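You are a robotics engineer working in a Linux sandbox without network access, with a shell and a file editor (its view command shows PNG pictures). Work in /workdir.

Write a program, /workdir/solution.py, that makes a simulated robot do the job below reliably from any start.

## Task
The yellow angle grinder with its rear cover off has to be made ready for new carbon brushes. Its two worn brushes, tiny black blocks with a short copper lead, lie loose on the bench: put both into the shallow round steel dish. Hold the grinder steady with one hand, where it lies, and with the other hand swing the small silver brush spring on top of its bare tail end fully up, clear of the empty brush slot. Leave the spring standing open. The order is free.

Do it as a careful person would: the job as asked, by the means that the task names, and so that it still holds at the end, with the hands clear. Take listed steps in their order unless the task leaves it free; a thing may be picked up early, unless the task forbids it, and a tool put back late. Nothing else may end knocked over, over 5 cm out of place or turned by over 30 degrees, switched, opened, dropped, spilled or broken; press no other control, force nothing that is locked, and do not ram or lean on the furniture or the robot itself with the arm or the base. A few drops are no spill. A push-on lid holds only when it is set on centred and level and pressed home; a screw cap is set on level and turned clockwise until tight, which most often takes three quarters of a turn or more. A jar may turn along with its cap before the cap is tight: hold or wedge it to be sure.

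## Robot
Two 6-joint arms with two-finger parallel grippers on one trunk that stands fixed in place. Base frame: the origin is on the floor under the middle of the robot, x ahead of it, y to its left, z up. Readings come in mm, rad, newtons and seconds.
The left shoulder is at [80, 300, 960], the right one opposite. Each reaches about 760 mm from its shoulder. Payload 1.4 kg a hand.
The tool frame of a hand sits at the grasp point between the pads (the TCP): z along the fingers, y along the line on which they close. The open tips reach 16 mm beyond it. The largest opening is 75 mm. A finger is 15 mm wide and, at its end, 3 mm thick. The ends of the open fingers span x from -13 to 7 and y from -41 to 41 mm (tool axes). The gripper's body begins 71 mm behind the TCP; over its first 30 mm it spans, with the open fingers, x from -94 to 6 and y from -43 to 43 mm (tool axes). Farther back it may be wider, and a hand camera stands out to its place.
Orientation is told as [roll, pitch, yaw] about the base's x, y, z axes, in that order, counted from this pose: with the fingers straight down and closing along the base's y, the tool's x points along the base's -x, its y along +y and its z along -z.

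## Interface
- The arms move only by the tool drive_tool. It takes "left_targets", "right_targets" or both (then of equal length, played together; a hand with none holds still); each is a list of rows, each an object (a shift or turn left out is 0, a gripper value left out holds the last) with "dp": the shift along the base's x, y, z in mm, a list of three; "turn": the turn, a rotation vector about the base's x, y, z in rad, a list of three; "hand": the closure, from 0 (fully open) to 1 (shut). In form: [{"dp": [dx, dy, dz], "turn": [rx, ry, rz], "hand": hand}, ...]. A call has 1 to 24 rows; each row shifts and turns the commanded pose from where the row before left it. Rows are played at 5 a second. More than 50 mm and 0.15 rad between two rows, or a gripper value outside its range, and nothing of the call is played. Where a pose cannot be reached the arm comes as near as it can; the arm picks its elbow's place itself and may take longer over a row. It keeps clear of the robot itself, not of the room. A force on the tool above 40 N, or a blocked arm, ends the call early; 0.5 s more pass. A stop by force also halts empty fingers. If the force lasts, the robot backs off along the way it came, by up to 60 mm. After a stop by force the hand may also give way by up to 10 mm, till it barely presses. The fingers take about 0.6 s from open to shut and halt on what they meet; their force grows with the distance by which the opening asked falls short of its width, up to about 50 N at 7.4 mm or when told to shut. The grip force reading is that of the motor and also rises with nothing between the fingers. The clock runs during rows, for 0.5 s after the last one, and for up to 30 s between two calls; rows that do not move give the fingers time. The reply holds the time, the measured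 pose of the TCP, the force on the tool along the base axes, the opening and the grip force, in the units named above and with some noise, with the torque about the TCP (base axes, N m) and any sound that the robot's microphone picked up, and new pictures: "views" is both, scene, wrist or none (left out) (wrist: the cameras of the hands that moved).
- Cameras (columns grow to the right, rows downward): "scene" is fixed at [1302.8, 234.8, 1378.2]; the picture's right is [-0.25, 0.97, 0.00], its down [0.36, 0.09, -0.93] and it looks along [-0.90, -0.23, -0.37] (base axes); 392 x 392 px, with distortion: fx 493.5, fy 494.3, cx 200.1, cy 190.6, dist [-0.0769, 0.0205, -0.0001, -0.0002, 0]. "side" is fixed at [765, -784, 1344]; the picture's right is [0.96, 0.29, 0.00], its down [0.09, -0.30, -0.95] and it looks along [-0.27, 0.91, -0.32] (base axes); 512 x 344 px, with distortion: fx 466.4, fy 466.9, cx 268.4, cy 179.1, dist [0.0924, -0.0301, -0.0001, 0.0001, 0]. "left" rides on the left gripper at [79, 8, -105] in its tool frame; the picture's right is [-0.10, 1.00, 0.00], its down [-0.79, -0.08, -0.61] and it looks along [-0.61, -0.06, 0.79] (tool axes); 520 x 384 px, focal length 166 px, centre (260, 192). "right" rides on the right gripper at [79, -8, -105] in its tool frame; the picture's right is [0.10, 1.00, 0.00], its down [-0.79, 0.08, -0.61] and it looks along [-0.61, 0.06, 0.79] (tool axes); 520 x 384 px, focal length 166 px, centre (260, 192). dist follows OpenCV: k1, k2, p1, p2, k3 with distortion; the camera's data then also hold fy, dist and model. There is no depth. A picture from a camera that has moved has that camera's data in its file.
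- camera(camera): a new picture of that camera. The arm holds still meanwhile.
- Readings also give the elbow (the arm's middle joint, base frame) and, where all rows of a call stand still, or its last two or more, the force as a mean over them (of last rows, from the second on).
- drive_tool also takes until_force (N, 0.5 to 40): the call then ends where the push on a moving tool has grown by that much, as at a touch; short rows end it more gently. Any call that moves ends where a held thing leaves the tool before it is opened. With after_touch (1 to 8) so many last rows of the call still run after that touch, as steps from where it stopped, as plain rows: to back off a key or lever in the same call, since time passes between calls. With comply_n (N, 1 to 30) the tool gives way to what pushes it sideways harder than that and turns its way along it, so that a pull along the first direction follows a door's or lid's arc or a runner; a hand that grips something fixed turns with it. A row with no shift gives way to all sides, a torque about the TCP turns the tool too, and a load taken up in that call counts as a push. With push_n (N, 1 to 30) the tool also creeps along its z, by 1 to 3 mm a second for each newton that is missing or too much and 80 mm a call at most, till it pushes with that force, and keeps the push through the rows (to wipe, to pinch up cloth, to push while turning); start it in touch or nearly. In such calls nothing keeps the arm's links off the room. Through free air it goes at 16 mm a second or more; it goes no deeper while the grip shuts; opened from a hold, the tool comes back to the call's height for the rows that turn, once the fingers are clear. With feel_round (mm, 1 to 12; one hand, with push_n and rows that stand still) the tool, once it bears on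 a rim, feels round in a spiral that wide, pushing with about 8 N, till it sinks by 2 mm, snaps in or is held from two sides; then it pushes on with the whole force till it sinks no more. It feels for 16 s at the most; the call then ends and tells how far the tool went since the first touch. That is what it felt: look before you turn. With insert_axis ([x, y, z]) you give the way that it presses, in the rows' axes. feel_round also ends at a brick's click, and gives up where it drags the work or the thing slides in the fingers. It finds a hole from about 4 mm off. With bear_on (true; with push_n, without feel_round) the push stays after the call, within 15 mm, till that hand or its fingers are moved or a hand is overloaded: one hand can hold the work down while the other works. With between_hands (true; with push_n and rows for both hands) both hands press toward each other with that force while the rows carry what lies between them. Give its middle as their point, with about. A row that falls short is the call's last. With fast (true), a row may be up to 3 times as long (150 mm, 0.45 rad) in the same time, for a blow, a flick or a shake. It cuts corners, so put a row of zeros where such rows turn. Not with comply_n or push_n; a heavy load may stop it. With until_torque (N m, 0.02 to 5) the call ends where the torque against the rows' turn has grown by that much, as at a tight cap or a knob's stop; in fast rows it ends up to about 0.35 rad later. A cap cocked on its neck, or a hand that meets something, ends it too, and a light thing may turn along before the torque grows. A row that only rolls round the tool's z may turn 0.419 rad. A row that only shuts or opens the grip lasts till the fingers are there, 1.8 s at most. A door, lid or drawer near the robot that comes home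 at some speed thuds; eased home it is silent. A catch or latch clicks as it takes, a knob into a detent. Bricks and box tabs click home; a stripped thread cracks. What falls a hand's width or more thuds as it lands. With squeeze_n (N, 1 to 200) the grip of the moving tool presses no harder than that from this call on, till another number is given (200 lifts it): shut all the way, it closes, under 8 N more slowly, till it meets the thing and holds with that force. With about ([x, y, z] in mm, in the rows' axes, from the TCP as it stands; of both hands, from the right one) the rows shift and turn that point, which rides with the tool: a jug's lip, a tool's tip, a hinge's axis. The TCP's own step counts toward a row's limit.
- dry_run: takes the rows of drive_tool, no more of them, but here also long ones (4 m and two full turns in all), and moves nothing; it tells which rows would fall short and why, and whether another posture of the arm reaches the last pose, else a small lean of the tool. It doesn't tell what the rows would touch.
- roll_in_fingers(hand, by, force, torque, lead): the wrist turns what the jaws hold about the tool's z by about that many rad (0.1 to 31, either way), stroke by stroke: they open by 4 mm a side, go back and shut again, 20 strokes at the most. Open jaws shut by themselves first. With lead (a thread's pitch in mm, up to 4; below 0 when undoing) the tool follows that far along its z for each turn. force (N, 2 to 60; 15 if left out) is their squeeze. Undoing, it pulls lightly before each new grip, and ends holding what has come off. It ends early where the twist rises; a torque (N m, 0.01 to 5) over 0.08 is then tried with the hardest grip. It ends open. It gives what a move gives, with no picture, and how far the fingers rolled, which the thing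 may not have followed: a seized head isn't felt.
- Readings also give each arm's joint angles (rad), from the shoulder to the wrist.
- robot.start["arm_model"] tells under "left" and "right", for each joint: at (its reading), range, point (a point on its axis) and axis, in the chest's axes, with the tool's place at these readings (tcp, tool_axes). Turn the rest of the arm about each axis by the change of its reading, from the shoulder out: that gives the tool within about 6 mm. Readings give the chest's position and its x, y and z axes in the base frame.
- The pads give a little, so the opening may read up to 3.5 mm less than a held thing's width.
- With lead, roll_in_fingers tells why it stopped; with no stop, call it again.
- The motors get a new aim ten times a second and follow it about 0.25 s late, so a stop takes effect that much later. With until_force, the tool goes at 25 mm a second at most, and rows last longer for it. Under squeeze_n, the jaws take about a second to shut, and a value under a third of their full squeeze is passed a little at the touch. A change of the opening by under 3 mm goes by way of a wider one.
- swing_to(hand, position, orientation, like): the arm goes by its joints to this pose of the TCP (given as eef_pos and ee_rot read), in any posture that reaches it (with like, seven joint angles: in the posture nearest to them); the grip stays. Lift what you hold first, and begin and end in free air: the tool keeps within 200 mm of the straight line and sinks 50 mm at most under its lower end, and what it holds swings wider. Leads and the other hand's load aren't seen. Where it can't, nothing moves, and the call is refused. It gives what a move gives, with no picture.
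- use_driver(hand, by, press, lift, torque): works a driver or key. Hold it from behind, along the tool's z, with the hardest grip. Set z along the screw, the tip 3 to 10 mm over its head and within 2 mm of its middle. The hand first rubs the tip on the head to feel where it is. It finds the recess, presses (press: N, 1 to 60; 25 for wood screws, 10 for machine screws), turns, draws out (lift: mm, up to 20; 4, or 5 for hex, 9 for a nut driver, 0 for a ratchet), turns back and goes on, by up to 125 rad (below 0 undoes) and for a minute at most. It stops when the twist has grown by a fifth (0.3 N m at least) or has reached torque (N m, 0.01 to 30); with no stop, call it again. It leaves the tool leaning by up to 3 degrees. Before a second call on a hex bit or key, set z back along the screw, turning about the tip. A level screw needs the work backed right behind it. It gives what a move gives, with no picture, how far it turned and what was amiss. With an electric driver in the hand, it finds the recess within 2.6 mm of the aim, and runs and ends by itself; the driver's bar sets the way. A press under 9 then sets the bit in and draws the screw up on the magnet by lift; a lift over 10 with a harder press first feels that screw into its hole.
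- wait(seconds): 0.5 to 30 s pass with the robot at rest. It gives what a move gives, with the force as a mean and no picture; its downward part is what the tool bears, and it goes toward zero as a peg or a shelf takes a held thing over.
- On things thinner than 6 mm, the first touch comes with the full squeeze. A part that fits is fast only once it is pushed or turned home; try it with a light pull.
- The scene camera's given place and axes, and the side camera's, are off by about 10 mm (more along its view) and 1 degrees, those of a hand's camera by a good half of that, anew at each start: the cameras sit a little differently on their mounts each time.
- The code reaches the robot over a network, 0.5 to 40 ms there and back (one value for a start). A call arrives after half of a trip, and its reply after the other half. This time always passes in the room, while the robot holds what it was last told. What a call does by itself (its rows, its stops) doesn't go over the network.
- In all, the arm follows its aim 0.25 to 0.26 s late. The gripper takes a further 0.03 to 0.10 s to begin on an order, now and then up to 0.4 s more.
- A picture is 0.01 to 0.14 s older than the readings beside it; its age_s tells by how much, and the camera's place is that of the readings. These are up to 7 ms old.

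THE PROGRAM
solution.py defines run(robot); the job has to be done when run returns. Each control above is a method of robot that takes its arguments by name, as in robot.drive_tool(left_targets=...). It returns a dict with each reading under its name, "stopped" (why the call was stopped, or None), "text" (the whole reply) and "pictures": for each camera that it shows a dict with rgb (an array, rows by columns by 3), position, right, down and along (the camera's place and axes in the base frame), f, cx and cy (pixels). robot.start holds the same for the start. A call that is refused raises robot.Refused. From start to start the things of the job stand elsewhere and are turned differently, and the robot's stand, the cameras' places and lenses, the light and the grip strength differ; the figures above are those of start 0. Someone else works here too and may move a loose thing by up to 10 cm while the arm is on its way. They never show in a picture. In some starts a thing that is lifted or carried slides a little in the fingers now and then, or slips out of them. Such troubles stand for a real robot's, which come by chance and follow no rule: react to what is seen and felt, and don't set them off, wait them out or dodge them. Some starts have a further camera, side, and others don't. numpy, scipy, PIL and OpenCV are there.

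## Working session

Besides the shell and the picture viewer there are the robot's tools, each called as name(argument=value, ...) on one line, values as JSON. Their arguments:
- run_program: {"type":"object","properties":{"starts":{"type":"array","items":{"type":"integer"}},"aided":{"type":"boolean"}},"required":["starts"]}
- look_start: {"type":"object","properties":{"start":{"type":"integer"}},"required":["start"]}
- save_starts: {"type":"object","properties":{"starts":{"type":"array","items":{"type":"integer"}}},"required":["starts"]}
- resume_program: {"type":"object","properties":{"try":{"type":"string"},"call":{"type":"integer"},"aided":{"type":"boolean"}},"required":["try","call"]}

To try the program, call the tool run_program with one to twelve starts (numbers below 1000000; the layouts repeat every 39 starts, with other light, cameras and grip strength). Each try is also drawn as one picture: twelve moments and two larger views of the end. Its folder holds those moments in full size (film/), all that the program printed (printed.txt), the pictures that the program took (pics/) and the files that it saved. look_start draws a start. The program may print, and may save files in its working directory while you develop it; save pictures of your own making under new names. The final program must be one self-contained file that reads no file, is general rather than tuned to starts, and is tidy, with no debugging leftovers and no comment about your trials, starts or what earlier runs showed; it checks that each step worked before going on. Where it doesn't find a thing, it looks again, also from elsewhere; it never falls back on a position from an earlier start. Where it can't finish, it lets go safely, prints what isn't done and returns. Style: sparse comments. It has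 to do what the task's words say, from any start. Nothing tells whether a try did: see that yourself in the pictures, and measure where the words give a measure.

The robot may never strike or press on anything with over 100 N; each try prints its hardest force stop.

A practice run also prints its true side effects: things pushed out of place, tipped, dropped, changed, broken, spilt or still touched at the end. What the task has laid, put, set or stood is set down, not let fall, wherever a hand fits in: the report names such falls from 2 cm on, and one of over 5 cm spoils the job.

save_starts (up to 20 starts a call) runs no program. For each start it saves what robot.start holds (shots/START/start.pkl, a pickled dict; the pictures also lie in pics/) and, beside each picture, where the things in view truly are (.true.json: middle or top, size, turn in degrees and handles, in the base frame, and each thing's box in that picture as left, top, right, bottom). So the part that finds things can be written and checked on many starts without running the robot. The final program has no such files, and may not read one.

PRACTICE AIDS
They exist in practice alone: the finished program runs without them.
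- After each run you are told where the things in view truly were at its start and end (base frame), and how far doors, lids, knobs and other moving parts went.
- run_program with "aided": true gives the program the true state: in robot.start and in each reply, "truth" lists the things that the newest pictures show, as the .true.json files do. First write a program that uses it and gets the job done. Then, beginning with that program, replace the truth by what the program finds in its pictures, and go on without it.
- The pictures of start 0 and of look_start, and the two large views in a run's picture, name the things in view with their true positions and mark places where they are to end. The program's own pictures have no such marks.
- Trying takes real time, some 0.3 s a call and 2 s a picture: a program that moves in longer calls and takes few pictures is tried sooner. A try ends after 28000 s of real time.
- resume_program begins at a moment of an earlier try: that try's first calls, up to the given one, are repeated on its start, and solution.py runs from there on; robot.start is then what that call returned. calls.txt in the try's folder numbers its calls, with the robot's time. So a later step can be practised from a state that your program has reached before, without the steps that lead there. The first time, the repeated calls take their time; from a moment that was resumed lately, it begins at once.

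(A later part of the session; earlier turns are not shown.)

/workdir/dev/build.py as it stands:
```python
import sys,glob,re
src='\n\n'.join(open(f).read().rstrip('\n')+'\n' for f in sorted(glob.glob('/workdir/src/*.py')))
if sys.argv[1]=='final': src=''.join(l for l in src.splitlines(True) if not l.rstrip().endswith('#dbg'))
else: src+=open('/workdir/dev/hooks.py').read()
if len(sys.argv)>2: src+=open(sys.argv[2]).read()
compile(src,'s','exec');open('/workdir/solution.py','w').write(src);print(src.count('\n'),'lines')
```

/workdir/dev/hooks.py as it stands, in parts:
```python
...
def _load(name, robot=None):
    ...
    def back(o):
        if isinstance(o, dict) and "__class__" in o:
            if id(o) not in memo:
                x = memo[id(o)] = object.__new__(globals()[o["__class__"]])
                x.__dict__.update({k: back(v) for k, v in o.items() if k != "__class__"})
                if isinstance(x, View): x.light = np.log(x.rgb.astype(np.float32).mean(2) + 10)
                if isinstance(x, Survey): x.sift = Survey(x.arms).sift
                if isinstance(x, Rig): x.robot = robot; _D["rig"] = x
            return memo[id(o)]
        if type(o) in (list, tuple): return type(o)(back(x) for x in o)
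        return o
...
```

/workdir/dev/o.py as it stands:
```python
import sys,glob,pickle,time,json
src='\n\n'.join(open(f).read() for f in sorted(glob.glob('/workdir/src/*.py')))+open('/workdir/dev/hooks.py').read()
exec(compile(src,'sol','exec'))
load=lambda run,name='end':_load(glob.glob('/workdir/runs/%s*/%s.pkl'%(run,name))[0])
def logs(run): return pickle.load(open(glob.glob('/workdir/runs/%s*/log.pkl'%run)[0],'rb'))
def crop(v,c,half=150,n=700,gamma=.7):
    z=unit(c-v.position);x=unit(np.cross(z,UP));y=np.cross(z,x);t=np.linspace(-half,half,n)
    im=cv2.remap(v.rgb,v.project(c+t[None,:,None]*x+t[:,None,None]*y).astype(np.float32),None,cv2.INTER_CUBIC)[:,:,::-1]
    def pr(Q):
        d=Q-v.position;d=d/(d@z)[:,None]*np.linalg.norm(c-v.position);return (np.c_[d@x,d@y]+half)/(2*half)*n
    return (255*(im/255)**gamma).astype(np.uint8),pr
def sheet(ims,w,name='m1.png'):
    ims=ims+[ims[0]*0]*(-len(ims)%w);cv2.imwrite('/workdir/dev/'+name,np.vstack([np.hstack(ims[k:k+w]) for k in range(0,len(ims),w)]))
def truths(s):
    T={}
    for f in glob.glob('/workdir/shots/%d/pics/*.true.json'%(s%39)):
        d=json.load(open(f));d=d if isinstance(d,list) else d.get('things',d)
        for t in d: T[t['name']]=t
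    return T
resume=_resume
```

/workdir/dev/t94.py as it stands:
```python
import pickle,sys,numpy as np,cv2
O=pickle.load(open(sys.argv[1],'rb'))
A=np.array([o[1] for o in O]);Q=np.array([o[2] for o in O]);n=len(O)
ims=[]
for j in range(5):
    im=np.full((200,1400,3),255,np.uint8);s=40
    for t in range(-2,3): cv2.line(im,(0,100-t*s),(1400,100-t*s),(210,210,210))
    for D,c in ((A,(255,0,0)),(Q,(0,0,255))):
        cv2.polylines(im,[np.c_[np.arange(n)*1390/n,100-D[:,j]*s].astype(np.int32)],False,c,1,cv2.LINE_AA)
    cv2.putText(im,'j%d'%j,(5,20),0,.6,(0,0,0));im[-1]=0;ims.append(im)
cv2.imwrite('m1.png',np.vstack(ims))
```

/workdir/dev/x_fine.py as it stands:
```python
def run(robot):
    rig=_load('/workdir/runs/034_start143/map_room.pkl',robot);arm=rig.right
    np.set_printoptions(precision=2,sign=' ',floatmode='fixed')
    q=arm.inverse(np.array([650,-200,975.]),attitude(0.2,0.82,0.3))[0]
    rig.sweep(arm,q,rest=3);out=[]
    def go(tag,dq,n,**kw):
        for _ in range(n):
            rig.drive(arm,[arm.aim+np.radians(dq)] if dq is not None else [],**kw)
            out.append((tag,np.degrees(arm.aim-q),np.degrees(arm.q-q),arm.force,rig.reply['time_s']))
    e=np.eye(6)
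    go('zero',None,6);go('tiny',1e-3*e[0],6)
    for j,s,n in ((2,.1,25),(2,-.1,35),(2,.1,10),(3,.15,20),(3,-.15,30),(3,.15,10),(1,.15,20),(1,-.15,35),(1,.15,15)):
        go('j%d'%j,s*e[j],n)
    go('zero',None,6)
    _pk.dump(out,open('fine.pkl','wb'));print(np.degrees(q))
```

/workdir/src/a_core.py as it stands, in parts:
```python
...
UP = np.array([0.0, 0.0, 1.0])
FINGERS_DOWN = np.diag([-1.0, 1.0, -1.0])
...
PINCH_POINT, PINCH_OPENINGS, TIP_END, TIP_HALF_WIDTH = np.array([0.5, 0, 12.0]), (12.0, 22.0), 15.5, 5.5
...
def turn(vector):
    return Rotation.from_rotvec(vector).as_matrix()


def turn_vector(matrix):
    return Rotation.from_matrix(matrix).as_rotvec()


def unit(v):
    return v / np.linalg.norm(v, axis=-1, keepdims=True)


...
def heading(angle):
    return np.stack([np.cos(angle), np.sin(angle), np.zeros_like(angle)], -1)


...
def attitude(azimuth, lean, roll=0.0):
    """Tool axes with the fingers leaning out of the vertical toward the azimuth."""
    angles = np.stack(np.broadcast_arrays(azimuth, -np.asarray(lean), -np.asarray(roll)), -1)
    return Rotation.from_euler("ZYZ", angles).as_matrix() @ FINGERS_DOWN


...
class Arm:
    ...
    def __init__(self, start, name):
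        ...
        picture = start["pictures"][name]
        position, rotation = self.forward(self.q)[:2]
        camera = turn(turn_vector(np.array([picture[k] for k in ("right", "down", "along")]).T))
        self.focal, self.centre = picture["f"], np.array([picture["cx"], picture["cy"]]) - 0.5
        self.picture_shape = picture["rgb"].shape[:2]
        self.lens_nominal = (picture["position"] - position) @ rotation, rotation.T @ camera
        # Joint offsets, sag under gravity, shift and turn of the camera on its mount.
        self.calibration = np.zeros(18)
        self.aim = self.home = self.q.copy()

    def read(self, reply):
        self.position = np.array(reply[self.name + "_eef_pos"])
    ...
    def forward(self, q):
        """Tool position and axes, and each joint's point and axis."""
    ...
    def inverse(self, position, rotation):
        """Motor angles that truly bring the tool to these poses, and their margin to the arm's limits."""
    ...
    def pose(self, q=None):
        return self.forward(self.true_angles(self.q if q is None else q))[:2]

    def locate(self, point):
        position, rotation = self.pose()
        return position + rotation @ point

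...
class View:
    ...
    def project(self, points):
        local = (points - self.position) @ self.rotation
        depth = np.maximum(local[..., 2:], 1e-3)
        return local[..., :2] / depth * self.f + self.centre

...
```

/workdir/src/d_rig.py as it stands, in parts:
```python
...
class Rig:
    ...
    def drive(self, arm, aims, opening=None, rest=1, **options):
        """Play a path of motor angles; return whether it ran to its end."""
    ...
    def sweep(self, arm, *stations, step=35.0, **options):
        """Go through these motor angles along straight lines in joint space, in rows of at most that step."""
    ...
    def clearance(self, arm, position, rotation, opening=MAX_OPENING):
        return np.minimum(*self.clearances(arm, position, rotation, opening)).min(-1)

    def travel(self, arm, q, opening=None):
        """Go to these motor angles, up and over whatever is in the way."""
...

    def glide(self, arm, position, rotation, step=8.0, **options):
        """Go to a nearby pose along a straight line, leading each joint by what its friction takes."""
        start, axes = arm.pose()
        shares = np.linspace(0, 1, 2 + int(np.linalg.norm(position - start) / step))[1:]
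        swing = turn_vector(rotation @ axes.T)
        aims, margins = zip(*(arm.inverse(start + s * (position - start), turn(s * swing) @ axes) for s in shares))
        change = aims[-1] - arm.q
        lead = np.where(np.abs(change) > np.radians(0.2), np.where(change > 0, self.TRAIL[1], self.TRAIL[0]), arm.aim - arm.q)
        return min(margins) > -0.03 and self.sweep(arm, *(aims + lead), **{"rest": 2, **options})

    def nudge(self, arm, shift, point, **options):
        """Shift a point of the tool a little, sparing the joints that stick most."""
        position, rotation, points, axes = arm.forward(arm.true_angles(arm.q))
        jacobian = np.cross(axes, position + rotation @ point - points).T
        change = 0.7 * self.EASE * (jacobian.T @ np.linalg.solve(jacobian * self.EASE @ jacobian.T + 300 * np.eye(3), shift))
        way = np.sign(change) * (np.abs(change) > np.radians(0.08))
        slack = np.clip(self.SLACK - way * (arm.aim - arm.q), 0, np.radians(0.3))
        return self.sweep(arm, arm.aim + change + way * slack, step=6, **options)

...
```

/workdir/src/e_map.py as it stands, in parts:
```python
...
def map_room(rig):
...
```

View /workdir/dev/m1.png

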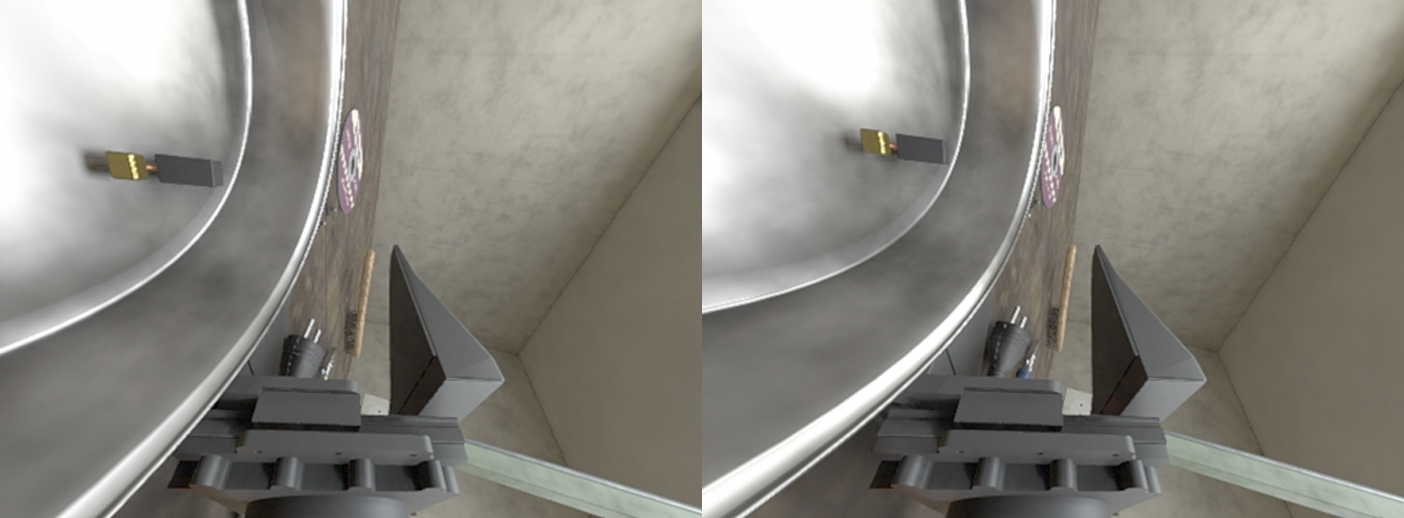

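```bash
cd /workdir; python - <<'E'
s=open('dev/x_fine.py').read()
s=s.replace("""            rig.drive(arm,[arm.aim+np.radians(dq)] if dq is not None else [],**kw)
""","""            a=arm.aim+(np.radians(dq) if dq is not None else 0);p,r=arm.forward(a)[:2]
            like=np.zeros(7);like[arm.joints]=a
            rig.reply=robot.swing_to(hand=arm.name,position=p.tolist(),orientation=Rotation.from_matrix(r@FINGERS_DOWN).as_euler("xyz").tolist(),like=like.tolist())
            arm.read(rig.reply);arm.aim=a
""")
open('dev/x_fine2.py','w').write(s)
E
python dev/build.py dev dev/x_fine2.py
```

```text
1632 lines
```

resume_program(try="034_start143", call=42)

```text
start 143: the program ran to its end; ended at 227 s after 219 calls; force stops 0; side effects: none; picture: runs/039_start143/film.png
truly, at the start (base frame, mm): worn carbon brush middle [649.0, -204.0, 927.0], turned 34.0 degrees; steel parts dish middle [665.0, -70.0, 941.0], turned -90.0 degrees; used carbon brush middle [650.0, -226.0, 927.0], turned -90.0 degrees; angle grinder middle [531.0, 32.0, 959.0], turned 0.0 degrees; solder spool middle [509.0, 292.0, 938.0], turned -90.0 degrees; cross-head screwdriver middle [519.0, -213.0, 928.0], turned -66.0 degrees; rear cover middle [530.0, -391.0, 950.0], turned 1.0 degrees; guard clamp lever middle [509.0, 171.0, 955.0], turned to -0.0 degrees (shut 0.0, open 70.0); side handle middle [464.0, 510.0, 941.0], turned 172.0 degrees; flange nut middle [530.0, 148.0, 933.0], turned -90.0 degrees; worn grinding disc middle [530.0, 148.0, 938.0], turned -90.0 degrees; grinder spindle middle [530.0, 147.0, 940.0], turned to 0.0 degrees (shut 0.0, open 360.0); soldering gun middle [587.0, 507.0, 936.0], turned -103.0 degrees; disc guard middle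 [540.0, 119.0, 940.0], turned to -0.0 degrees (shut -40.0, open 40.0); spindle lock button middle [520.0, 107.0, 1002.0], slid to -0.0 (shut 0.0, open 4.0); tape measure middle [635.0, 281.0, 937.0], turned -87.0 degrees
truly, at the end (base frame, mm): worn carbon brush middle [649.0, -204.0, 927.0], turned 34.0 degrees; steel parts dish middle [665.0, -70.0, 941.0], turned -90.0 degrees; used carbon brush middle [650.0, -226.0, 927.0], turned -90.0 degrees; angle grinder middle [531.0, 32.0, 959.0], turned 0.0 degrees; solder offcut middle [576.0, -161.0, 921.0], turned -90.0 degrees; grinder plug middle [740.0, -259.0, 933.0], turned -70.0 degrees; cross-head screwdriver middle [519.0, -213.0, 928.0], turned -66.0 degrees; solder spool middle [509.0, 292.0, 938.0], turned -90.0 degrees; combination pliers handle middle [753.0, -366.0, 929.0], turned to 0.0 degrees (shut 0.0, open 32.0); pin spanner middle [819.0, -93.0, 924.0], turned -84.0 degrees; guard clamp lever middle [509.0, 171.0, 955.0], turned to -0.0 degrees (shut 0.0, open 70.0); rear cover middle [530.0, -391.0, 950.0], turned 1.0 degrees; combination pliers middle [768.0, -393.0, 929.0], turned 178.0 degrees; spindle lock button middle [520.0, 107.0, 1002.0], slid to -0.0 (shut 0.0, open 4.0); tape lock slider middle [599.0, 284.0, 937.0], slid to 0.0 (shut 0.0, open 6.0); grinder switch middle [565.0, 21.0, 963.0], slid to -0.0 (shut 0.0, open 12.0)
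truly, parts that move: guard clamp lever turns from 0 (shut) to 70 (open) degrees: -0 at the start, -0 to -0 on the way, -0 at the end; grinder spindle turns from 0 (shut) to 360 (open) degrees: 0 at the start, 0 to 0 on the way, 0 at the end; disc guard turns from -40 (shut) to 40 (open) degrees: -0 at the start, -0 to -0 on the way, -0 at the end; spindle lock button slides from 0 (shut) to 4 (open) mm: -0 at the start, -0 to -0 on the way, -0 at the end; tape lock slider slides from 0 (shut) to 6 (open) mm: 0 at the start, 0 to 0 on the way, 0 at the end; combination pliers handle turns from 0 (shut) to 32 (open) degrees: 0 at the start, 0 to 0 on the way, 0 at the end; grinder switch slides from 0 (shut) to 12 (open) mm: -0 at the start, -0 to -0 on the way, -0 at the end
[  7.36  42.85  56.39  33.37  88.07  14.94]
```

```bash
cd /workdir/dev; python t94.py ../runs/039_start143/fine.pkl
```

```text
(no output)
```

View /workdir/dev/m1.png

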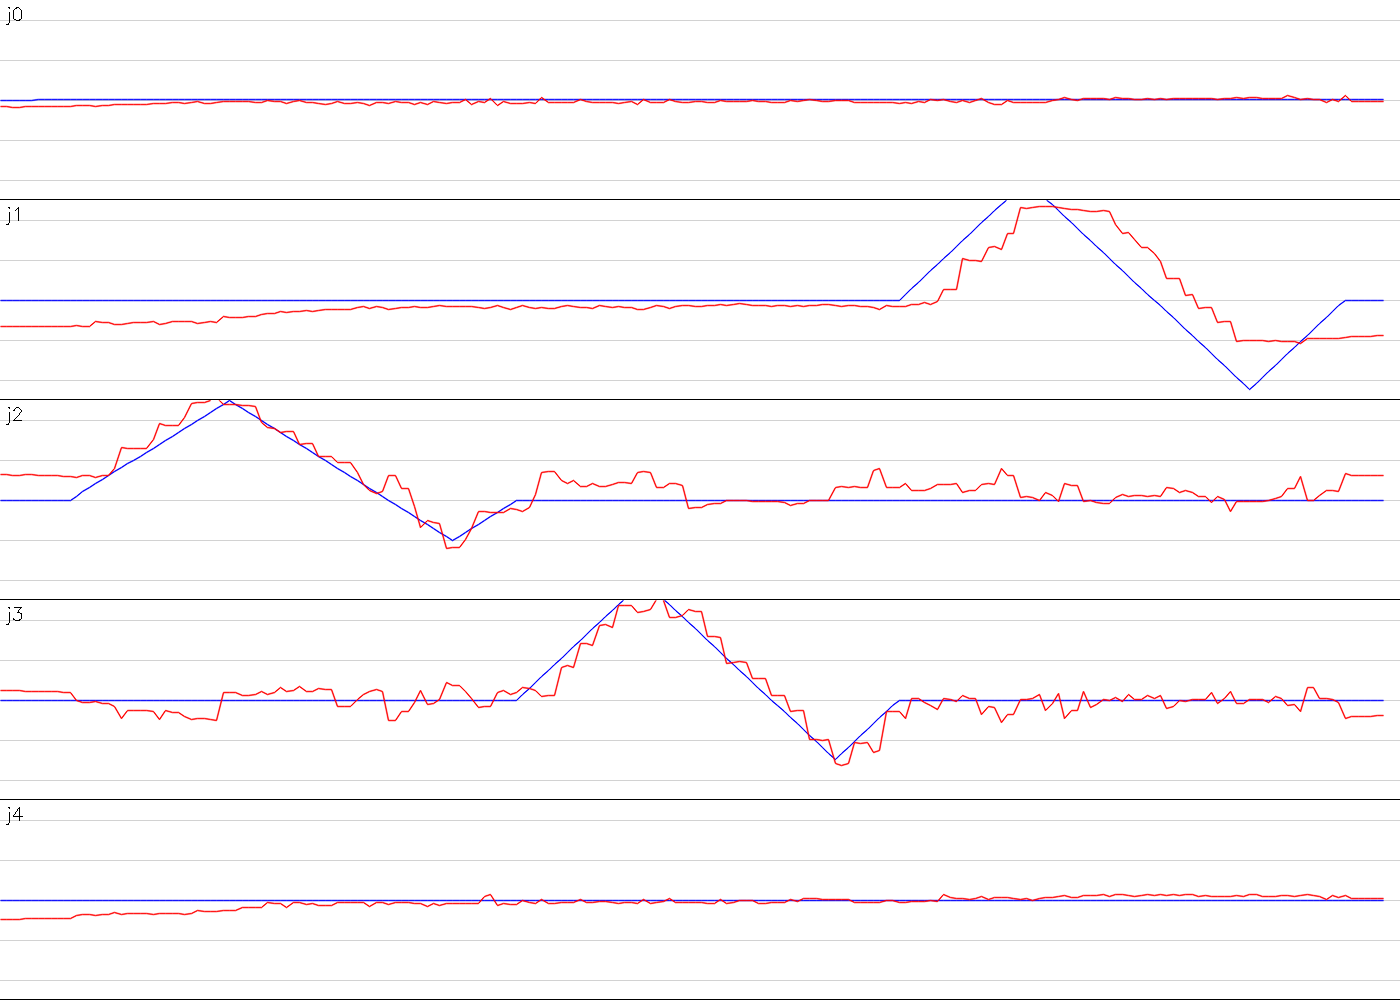

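```bash
cd /workdir; python - <<'E'
s=open('dev/x_fine.py').read()
a=s.index("    go('zero',None,6);go('tiny'");b=s.index("    _pk.dump")
s=s[:a]+"""    for j,s,n in ((0,.02,20),(0,-.1,15),(0,.3,8),(4,.1,15),(4,-.3,10),(3,.02,30),(3,-.05,25),(2,.02,40),(2,-.04,30)):
        go('j%d'%j,s*e[j],n);go('zero',None,1)
"""+s[b:]
open('dev/x_fine3.py','w').write(s)
E
python dev/build.py dev dev/x_fine3.py
```

```text
1627 lines
```

resume_program(try="034_start143", call=42)

```text
start 143: the program ran to its end; ended at 254 s after 203 calls; force stops 0; side effects: none; picture: runs/040_start143/film.png
truly, at the start (base frame, mm): worn carbon brush middle [649.0, -204.0, 927.0], turned 34.0 degrees; steel parts dish middle [665.0, -70.0, 941.0], turned -90.0 degrees; used carbon brush middle [650.0, -226.0, 927.0], turned -90.0 degrees; angle grinder middle [531.0, 32.0, 959.0], turned 0.0 degrees; solder spool middle [509.0, 292.0, 938.0], turned -90.0 degrees; cross-head screwdriver middle [519.0, -213.0, 928.0], turned -66.0 degrees; rear cover middle [530.0, -391.0, 950.0], turned 1.0 degrees; guard clamp lever middle [509.0, 171.0, 955.0], turned to -0.0 degrees (shut 0.0, open 70.0); side handle middle [464.0, 510.0, 941.0], turned 172.0 degrees; flange nut middle [530.0, 148.0, 933.0], turned -90.0 degrees; worn grinding disc middle [530.0, 148.0, 938.0], turned -90.0 degrees; grinder spindle middle [530.0, 147.0, 940.0], turned to 0.0 degrees (shut 0.0, open 360.0); soldering gun middle [587.0, 507.0, 936.0], turned -103.0 degrees; disc guard middle [540.0, 119.0, 940.0], turned to -0.0 degrees (shut -40.0, open 40.0); spindle lock button middle [520.0, 107.0, 1002.0], slid to -0.0 (shut 0.0, open 4.0); tape measure middle [635.0, 281.0, 937.0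], turned -87.0 degrees
truly, at the end (base frame, mm): worn carbon brush middle [649.0, -204.0, 927.0], turned 34.0 degrees; steel parts dish middle [665.0, -70.0, 941.0], turned -90.0 degrees; used carbon brush middle [650.0, -226.0, 927.0], turned -90.0 degrees; angle grinder middle [531.0, 32.0, 959.0], turned 0.0 degrees; solder offcut middle [576.0, -161.0, 921.0], turned -90.0 degrees; grinder plug middle [740.0, -259.0, 933.0], turned -70.0 degrees; cross-head screwdriver middle [519.0, -213.0, 928.0], turned -66.0 degrees; solder spool middle [509.0, 292.0, 938.0], turned -90.0 degrees; pin spanner middle [819.0, -93.0, 924.0], turned -84.0 degrees; combination pliers handle middle [753.0, -366.0, 929.0], turned to 0.0 degrees (shut 0.0, open 32.0); guard clamp lever middle [509.0, 171.0, 955.0], turned to -0.0 degrees (shut 0.0, open 70.0); grinder switch middle [565.0, 21.0, 963.0], slid to -0.0 (shut 0.0, open 12.0); rear cover middle [530.0, -391.0, 950.0], turned 1.0 degrees; spindle lock button middle [520.0, 107.0, 1002.0], slid to -0.0 (shut 0.0, open 4.0); tape lock slider middle [599.0, 284.0, 937.0], slid to 0.0 (shut 0.0, open 6.0); combination pliers middle [768.0, -393.0, 929.0], turned 178.0 degrees
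truly, parts that move: guard clamp lever turns from 0 (shut) to 70 (open) degrees: -0 at the start, -0 to -0 on the way, -0 at the end; grinder spindle turns from 0 (shut) to 360 (open) degrees: 0 at the start, 0 to 0 on the way, 0 at the end; disc guard turns from -40 (shut) to 40 (open) degrees: -0 at the start, -0 to -0 on the way, -0 at the end; spindle lock button slides from 0 (shut) to 4 (open) mm: -0 at the start, -0 to -0 on the way, -0 at the end; tape lock slider slides from 0 (shut) to 6 (open) mm: 0 at the start, 0 to 0 on the way, 0 at the end; combination pliers handle turns from 0 (shut) to 32 (open) degrees: 0 at the start, 0 to 0 on the way, 0 at the end; grinder switch slides from 0 (shut) to 12 (open) mm: -0 at the start, -0 to -0 on the way, -0 at the end
[  7.36  42.85  56.39  33.37  88.07  14.94]
```

```bash
cd /workdir/dev; python t94.py ../runs/040_start143/fine.pkl
```

```text
(no output)
```

View /workdir/dev/m1.png

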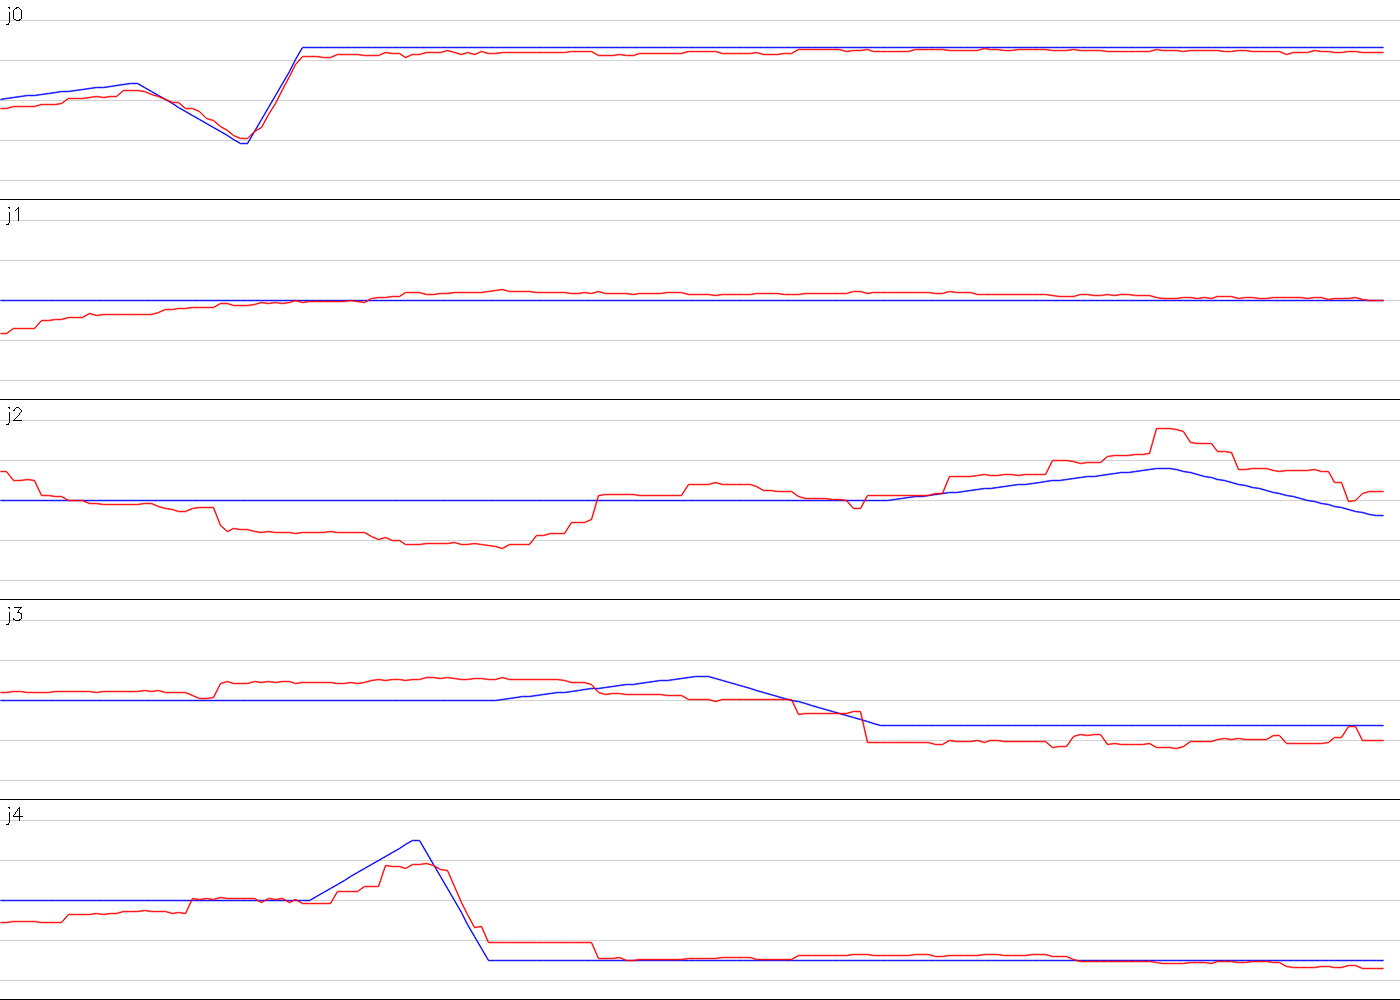

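```bash
cd /workdir; cat > dev/x_rep.py <<'E'
def run(robot):
    rig=_load('/workdir/runs/034_start143/map_room.pkl',robot);arm=rig.right
    np.set_printoptions(precision=1,sign=' ',floatmode='fixed')
    for r,z,ang in ((748,990,(-0.25,1.14,1.75)),(690,990,(0.1,0.85,-1.0)),(600,985,(0.1,0.58,0.5))):
        az=0.0;T=np.r_[arm.points[0][:2],z]+r*heading(az);R=attitude(az+ang[0],*ang[1:]);P=T-R@PINCH_POINT
        q=arm.inverse(P,R)[0];print('\n',r,np.degrees(q))
        rig.sweep(arm,arm.inverse(P-25*R[:,2],R)[0],step=20,rest=2)
        for back,n in ((12,6),(6,2)):
            path=[arm.inverse(P-b*R[:,2],R)[0] for b in np.linspace(back,0,n+1)];E=[]
            for k in range(8):
                T2=np.array([0,k*.7,0]);path=[arm.inverse(P+T2-b*R[:,2],R)[0] for b in np.linspace(back,0,n+1)]
                rig.sweep(arm,arm.inverse(P+T2-(back+6)*R[:,2],R)[0],step=6,rest=0)
                rig.drive(arm,path,rest=2);E.append(arm.locate(PINCH_POINT)-T-T2)
            print(back,np.array(E).T)
E
python dev/build.py dev dev/x_rep.py
```

```text
1628 lines
```

resume_program(try="034_start143", call=42)

```text
start 143: the program ran to its end; ended at 225 s after 100 calls; force stops 0; side effects: none; picture: runs/041_start143/film.png
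truly, at the start (base frame, mm): worn carbon brush middle [649.0, -204.0, 927.0], turned 34.0 degrees; steel parts dish middle [665.0, -70.0, 941.0], turned -90.0 degrees; used carbon brush middle [650.0, -226.0, 927.0], turned -90.0 degrees; angle grinder middle [531.0, 32.0, 959.0], turned 0.0 degrees; solder spool middle [509.0, 292.0, 938.0], turned -90.0 degrees; cross-head screwdriver middle [519.0, -213.0, 928.0], turned -66.0 degrees; rear cover middle [530.0, -391.0, 950.0], turned 1.0 degrees; guard clamp lever middle [509.0, 171.0, 955.0], turned to -0.0 degrees (shut 0.0, open 70.0); side handle middle [464.0, 510.0, 941.0], turned 172.0 degrees; flange nut middle [530.0, 148.0, 933.0], turned -90.0 degrees; worn grinding disc middle [530.0, 148.0, 938.0], turned -90.0 degrees; grinder spindle middle [530.0, 147.0, 940.0], turned to 0.0 degrees (shut 0.0, open 360.0); soldering gun middle [587.0, 507.0, 936.0], turned -103.0 degrees; disc guard middle [540.0, 119.0, 940.0], turned to -0.0 degrees (shut -40.0, open 40.0); spindle lock button middle [520.0, 107.0, 1002.0], slid to -0.0 (shut 0.0, open 4.0); tape measure middle [635.0, 281.0, 937.0], turned -87.0 degrees
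truly, at the end (base frame, mm): worn carbon brush middle [649.0, -204.0, 927.0], turned 34.0 degrees; steel parts dish middle [665.0, -70.0, 941.0], turned -90.0 degrees; used carbon brush middle [650.0, -226.0, 927.0], turned -90.0 degrees; angle grinder middle [531.0, 32.0, 959.0], turned 0.0 degrees; cross-head screwdriver middle [519.0, -213.0, 928.0], turned -66.0 degrees; rear cover middle [530.0, -391.0, 950.0], turned 1.0 degrees; grinder plug middle [740.0, -259.0, 933.0], turned -70.0 degrees; combination pliers handle middle [753.0, -366.0, 929.0], turned to 0.0 degrees (shut 0.0, open 32.0); combination pliers middle [768.0, -393.0, 929.0], turned 178.0 degrees; solder spool middle [509.0, 292.0, 938.0], turned -90.0 degrees; grinder cord middle [629.0, -481.0, 929.0]; guard clamp lever middle [509.0, 171.0, 955.0], turned to -0.0 degrees (shut 0.0, open 70.0); insulating tape middle [750.0, -470.0, 929.0], turned -90.0 degrees; spindle lock button middle [520.0, 107.0, 1002.0], slid to -0.0 (shut 0.0, open 4.0); tape lock slider middle [599.0, 284.0, 937.0], slid to 0.0 (shut 0.0, open 6.0); worn grinding disc middle [530.0, 148.0, 938.0], turned -90.0 degrees
truly, parts that move: guard clamp lever turns from 0 (shut) to 70 (open) degrees: -0 at the start, -0 to -0 on the way, -0 at the end; grinder spindle turns from 0 (shut) to 360 (open) degrees: 0 at the start, 0 to 0 on the way, 0 at the end; disc guard turns from -40 (shut) to 40 (open) degrees: -0 at the start, -0 to -0 on the way, -0 at the end; spindle lock button slides from 0 (shut) to 4 (open) mm: -0 at the start, -0 to -0 on the way, -0 at the end; tape lock slider slides from 0 (shut) to 6 (open) mm: 0 at the start, 0 to 0 on the way, 0 at the end; combination pliers handle turns from 0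 (shut) to 32 (open) degrees: 0 at the start, 0 to 0 on the way, 0 at the end

 748 [ -0.6  64.1  35.4  15.2 103.6 106.5]
12 [[-0.8 -1.0 -1.7 -1.9 -1.8 -2.1 -2.9 -2.8]
 [ 3.4  0.7 -0.1 -0.5 -0.9 -1.6 -1.0 -1.4]
 [ 7.8  8.6  8.1  8.2  8.4  8.0  8.8  8.8]]
6 [[-3.0 -2.7 -3.2 -3.5 -3.1 -3.2 -3.8 -3.4]
 [ 0.9 -0.5 -1.4 -2.1 -2.9 -2.1 -2.9 -2.7]
 [ 9.1  9.5  6.8  5.6  9.0  6.6 11.2 10.7]]

 690 [  2.3  66.1  13.5  51.2  88.4 -59.1]
12 [[-24.5 -25.2 -24.9 -25.6 -25.5 -26.3 -25.7 -26.2]
 [ -6.9  -6.2  -6.3  -5.5  -6.1  -5.9  -5.7  -6.6]
 [ -4.9  -7.9  -7.1  -4.6  -7.3  -3.9  -5.2  -8.3]]
6 [[-26.3 -25.6 -27.6 -26.0 -26.3 -26.7 -26.1 -25.9]
 [ -1.5  -2.9  -3.9  -4.6  -5.3  -5.0  -5.6  -4.5]
 [ -6.6  -6.6 -12.0  -8.6  -9.4  -8.6  -7.8  -7.6]]

 600 [-3.1 61.4 13.5 71.8 86.0 21.6]
12 [[-29.6 -29.1 -30.0 -30.0 -31.0 -30.4 -30.2 -30.2]
 [ -2.1  -2.8  -3.4  -3.3  -3.5  -2.9  -2.7  -3.3]
 [ -9.9  -8.1 -10.1 -10.4 -12.0  -8.4  -9.1  -7.6]]
6 [[-30.8 -30.3 -29.5 -30.5 -30.1 -30.3 -30.1 -30.0]
 [  1.6   0.3  -0.9  -1.5  -2.1  -2.8  -1.9  -1.8]
 [ -9.2  -9.6  -8.6 -11.1 -11.2 -12.7 -12.2 -14.0]]
```

```bash
cd /workdir; python - <<'E'
p='src/d_rig.py';s=open(p).read()
a=s.index("    def glide(");b=s.index("    def nudge(")
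s=s[:a]+'''    def glide(self, arm, position, rotation, step=8.0, onward=False, **options):
        """Go to a nearby pose along a straight line, leading each joint by what its friction takes.

        Onward from another glide, the joints that keep their direction keep the lead that they have shown to need.
        """
        start, axes = arm.pose()
        shares = np.linspace(0, 1, 2 + int(np.linalg.norm(position - start) / step))[1:]
        swing = turn_vector(rotation @ axes.T)
        aims, margins = zip(*(arm.inverse(start + s * (position - start), turn(s * swing) @ axes) for s in shares))
        change = aims[-1] - arm.q
        way = np.sign(change) * (np.abs(change) > np.radians(0.2))
        keep = (way == 0) | onward & (way == arm.way)
        lead = np.where(keep, arm.aim - arm.q, np.where(way > 0, self.TRAIL[1], self.TRAIL[0]))
        arm.way = np.where(way == 0, arm.way, way)
        return min(margins) > -0.03 and self.sweep(arm, *(aims + lead), **{"rest": 2, **options})

'''+s[b:]
open(p,'w').write(s)
p='src/a_core.py';s=open(p).read()
s=s.replace("        self.aim = self.home = self.q.copy()\n","        self.aim = self.home = self.q.copy()\n        self.way = np.zeros(6)\n")
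open(p,'w').write(s)
p='dev/hooks.py';s=open(p).read()
s=s.replace("                if isinstance(x, View): x.light","                if isinstance(x, Arm): x.way = np.zeros(6)\n                if isinstance(x, View): x.light")
open(p,'w').write(s)
E
cat > dev/x_rep.py <<'E'
def run(robot):
    rig=_load('/workdir/runs/034_start143/map_room.pkl',robot);arm=rig.right;rng=np.random.default_rng(0)
    np.set_printoptions(precision=1,sign=' ',floatmode='fixed')
    for r,z,ang in ((745,962,(-0.25,1.16,1.75)),(660,952,(0.1,0.9,-1.0)),(580,950,(0.1,0.62,0.5))):
        az=0.03;T=np.r_[arm.points[0][:2],z]+r*heading(az);R=attitude(az+ang[0],*ang[1:]);P=T-R@PINCH_POINT
        q=arm.inverse(P,R)[0];print('\n',r,np.degrees(q),np.degrees(q-arm.inverse(P-12*R[:,2],R)[0]),rig.clearance(arm,P,R,15).round())
        rig.travel(arm,arm.inverse(P-26*R[:,2]+10*UP,R)[0],opening=15)
        for stations in ((26,12,0),(26,12,6,0),(30,20,12,8,4,0)):
            E=[]
            for k in range(6):
                d=rng.normal(size=3)*3;rig.glide(arm,P+d-30*R[:,2]+12*UP,R)
                for i,b in enumerate(stations):
                    if b<12 and stations[i-1]==12: d=d+rng.normal(size=3)*.7
                    rig.glide(arm,P+d-b*R[:,2],R,step=2 if i else 4,onward=i>1)
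                E.append((arm.locate(PINCH_POINT)-T-d)@R)
            print(stations,np.array(E).T)
E
python dev/build.py dev dev/x_rep.py
```

```text
1638 lines
```

resume_program(try="034_start143", call=42)

```text
start 143: the program ran to its end; ended at 645 s after 296 calls; force stops 0; side effects: none; picture: runs/042_start143/film.png
truly, at the start (base frame, mm): worn carbon brush middle [649.0, -204.0, 927.0], turned 34.0 degrees; steel parts dish middle [665.0, -70.0, 941.0], turned -90.0 degrees; used carbon brush middle [650.0, -226.0, 927.0], turned -90.0 degrees; angle grinder middle [531.0, 32.0, 959.0], turned 0.0 degrees; solder spool middle [509.0, 292.0, 938.0], turned -90.0 degrees; cross-head screwdriver middle [519.0, -213.0, 928.0], turned -66.0 degrees; rear cover middle [530.0, -391.0, 950.0], turned 1.0 degrees; guard clamp lever middle [509.0, 171.0, 955.0], turned to -0.0 degrees (shut 0.0, open 70.0); side handle middle [464.0, 510.0, 941.0], turned 172.0 degrees; flange nut middle [530.0, 148.0, 933.0], turned -90.0 degrees; worn grinding disc middle [530.0, 148.0, 938.0], turned -90.0 degrees; grinder spindle middle [530.0, 147.0, 940.0], turned to 0.0 degrees (shut 0.0, open 360.0); soldering gun middle [587.0, 507.0, 936.0], turned -103.0 degrees; disc guard middle [540.0, 119.0, 940.0], turned to -0.0 degrees (shut -40.0, open 40.0); spindle lock button middle [520.0, 107.0, 1002.0], slid to -0.0 (shut 0.0, open 4.0); tape measure middle [635.0, 281.0, 937.0], turned -87.0 degrees
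truly, at the end (base frame, mm): worn carbon brush middle [649.0, -204.0, 927.0], turned 34.0 degrees; steel parts dish middle [665.0, -70.0, 941.0], turned -90.0 degrees; used carbon brush middle [650.0, -226.0, 927.0], turned -90.0 degrees; angle grinder middle [531.0, 32.0, 959.0], turned 0.0 degrees; cross-head screwdriver middle [519.0, -213.0, 928.0], turned -66.0 degrees; grinder plug middle [740.0, -259.0, 933.0], turned -70.0 degrees; rear cover middle [530.0, -391.0, 950.0], turned 1.0 degrees; solder offcut middle [576.0, -161.0, 921.0], turned -90.0 degrees; combination pliers handle middle [753.0, -366.0, 929.0], turned to 0.0 degrees (shut 0.0, open 32.0); combination pliers middle [768.0, -393.0, 929.0], turned 178.0 degrees; solder spool middle [509.0, 292.0, 938.0], turned -90.0 degrees; grinder cord middle [629.0, -481.0, 929.0]; guard clamp lever middle [509.0, 171.0, 955.0], turned to -0.0 degrees (shut 0.0, open 70.0); insulating tape middle [750.0, -470.0, 929.0], turned -90.0 degrees; spindle lock button middle [520.0, 107.0, 1002.0], slid to -0.0 (shut 0.0, open 4.0); tape lock slider middle [599.0, 284.0, 937.0], slid to 0.0 (shut 0.0, open 6.0)
truly, parts that move: guard clamp lever turns from 0 (shut) to 70 (open) degrees: -0 at the start, -0 to -0 on the way, -0 at the end; grinder spindle turns from 0 (shut) to 360 (open) degrees: 0 at the start, 0 to 0 on the way, 0 at the end; disc guard turns from -40 (shut) to 40 (open) degrees: -0 at the start, -0 to -0 on the way, -0 at the end; spindle lock button slides from 0 (shut) to 4 (open) mm: -0 at the start, -0 to -0 on the way, -0 at the end; tape lock slider slides from 0 (shut) to 6 (open) mm: 0 at the start, 0 to 0 on the way, 0 at the end; combination pliers handle turns from 0 (shut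) to 32 (open) degrees: 0 at the start, 0 to 0 on the way, 0 at the end

 745 [   1.2   62.2   46.7    4.8  103.8  106.3] [-0.3  4.1 -6.7  2.6 -0.3 -0.1] 20.0
(26, 12, 0) [[-0.4 -0.6 -0.4  0.4  0.7 -1.0]
 [-0.9  0.2 -0.1 -0.5  1.2 -0.2]
 [ 0.4 -0.6 -1.1 -0.2 -0.7 -0.2]]
(26, 12, 6, 0) [[ 0.3  0.7  0.9  0.5  1.0  0.3]
 [-0.8 -0.3 -1.2 -0.9 -0.4  0.3]
 [ 0.3 -1.2  0.1 -0.7  0.0 -0.3]]
(30, 20, 12, 8, 4, 0) [[ 0.8  0.9 -0.6  0.5 -0.1 -0.0]
 [ 0.5  0.4  1.1 -0.9 -2.1 -0.1]
 [-1.0  0.3  0.1 -0.1  0.2 -0.9]]

 660 [  4.0  49.8  53.6  24.5  88.3 -59.0] [ 0.1  3.1 -3.8  0.7  0.0  0.0] 15.0
(26, 12, 0) [[ 0.6  3.3  1.3  0.5  2.3  1.5]
 [ 1.6  2.5  3.9  0.8  3.2  1.6]
 [-0.3 -0.7 -0.6 -0.5 -0.2 -0.5]]
(26, 12, 6, 0) [[-0.0  0.2  4.1  0.8  2.9  2.5]
 [-1.8  0.0  4.5 -0.2  3.4  2.1]
 [-0.1  0.5  0.9 -0.0 -0.5 -0.8]]
(30, 20, 12, 8, 4, 0) [[ 3.0  2.4  3.4  0.5  0.8  0.0]
 [ 2.2  6.2  3.6  3.1  2.1 -0.2]
 [ 0.1 -1.0  1.4 -1.2  0.6 -0.1]]

 580 [-1.7 49.3 43.1 52.0 85.6 21.6] [ 0.1  2.1 -1.5 -0.6  0.1  0.1] 25.0
(26, 12, 0) [[-10.8  -3.4  -9.8  -4.6  -8.0  -6.4]
 [  5.0   2.5  -0.2   3.1   2.3   2.7]
 [ -4.4  -3.1  -3.6  -2.4  -3.9  -3.1]]
(26, 12, 6, 0) [[ -8.7  -0.8 -13.4  -0.7  -4.0  -5.3]
 [  2.7   0.6   6.0   0.8   4.6   3.2]
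 [ -4.1   0.9  -7.4  -2.5  -2.5  -3.1]]
(30, 20, 12, 8, 4, 0) [[ 1.8 -0.3 -2.5 -0.5  2.7  0.4]
 [ 1.0  0.0  0.4  0.1 -1.4 -0.0]
 [ 0.8 -1.2 -1.8 -2.5  4.7  1.9]]
```

```bash
cd /workdir/dev; python - <<'E'
from o import *
rig,keep,_=load('034_start146')
V=[v for v in rig.survey.views if v.opening<25 and v.arm is rig.right and np.linalg.norm(v.tool_position-[715,-80,930])<48]
print(len(V));ims=[]
for v in V[:8]:
    im,pr=crop(v,np.array([715,-80,930.]),30,350,.6);im=im.copy()
    t=np.linspace(-30,30,350);c=np.array([715,-80,930.]);z=unit(c-v.position);x=unit(np.cross(z,UP));y=np.cross(z,x)
    fr=cv2.remap(v.free,v.project(c+t[None,:,None]*x+t[:,None,None]*y).astype(np.float32),None,cv2.INTER_NEAREST)
    im[cv2.morphologyEx(fr,cv2.MORPH_GRADIENT,np.ones((2,2)))>0]=(0,255,0);ims.append(im)
sheet(ims,4)
E
```

```text
4
```

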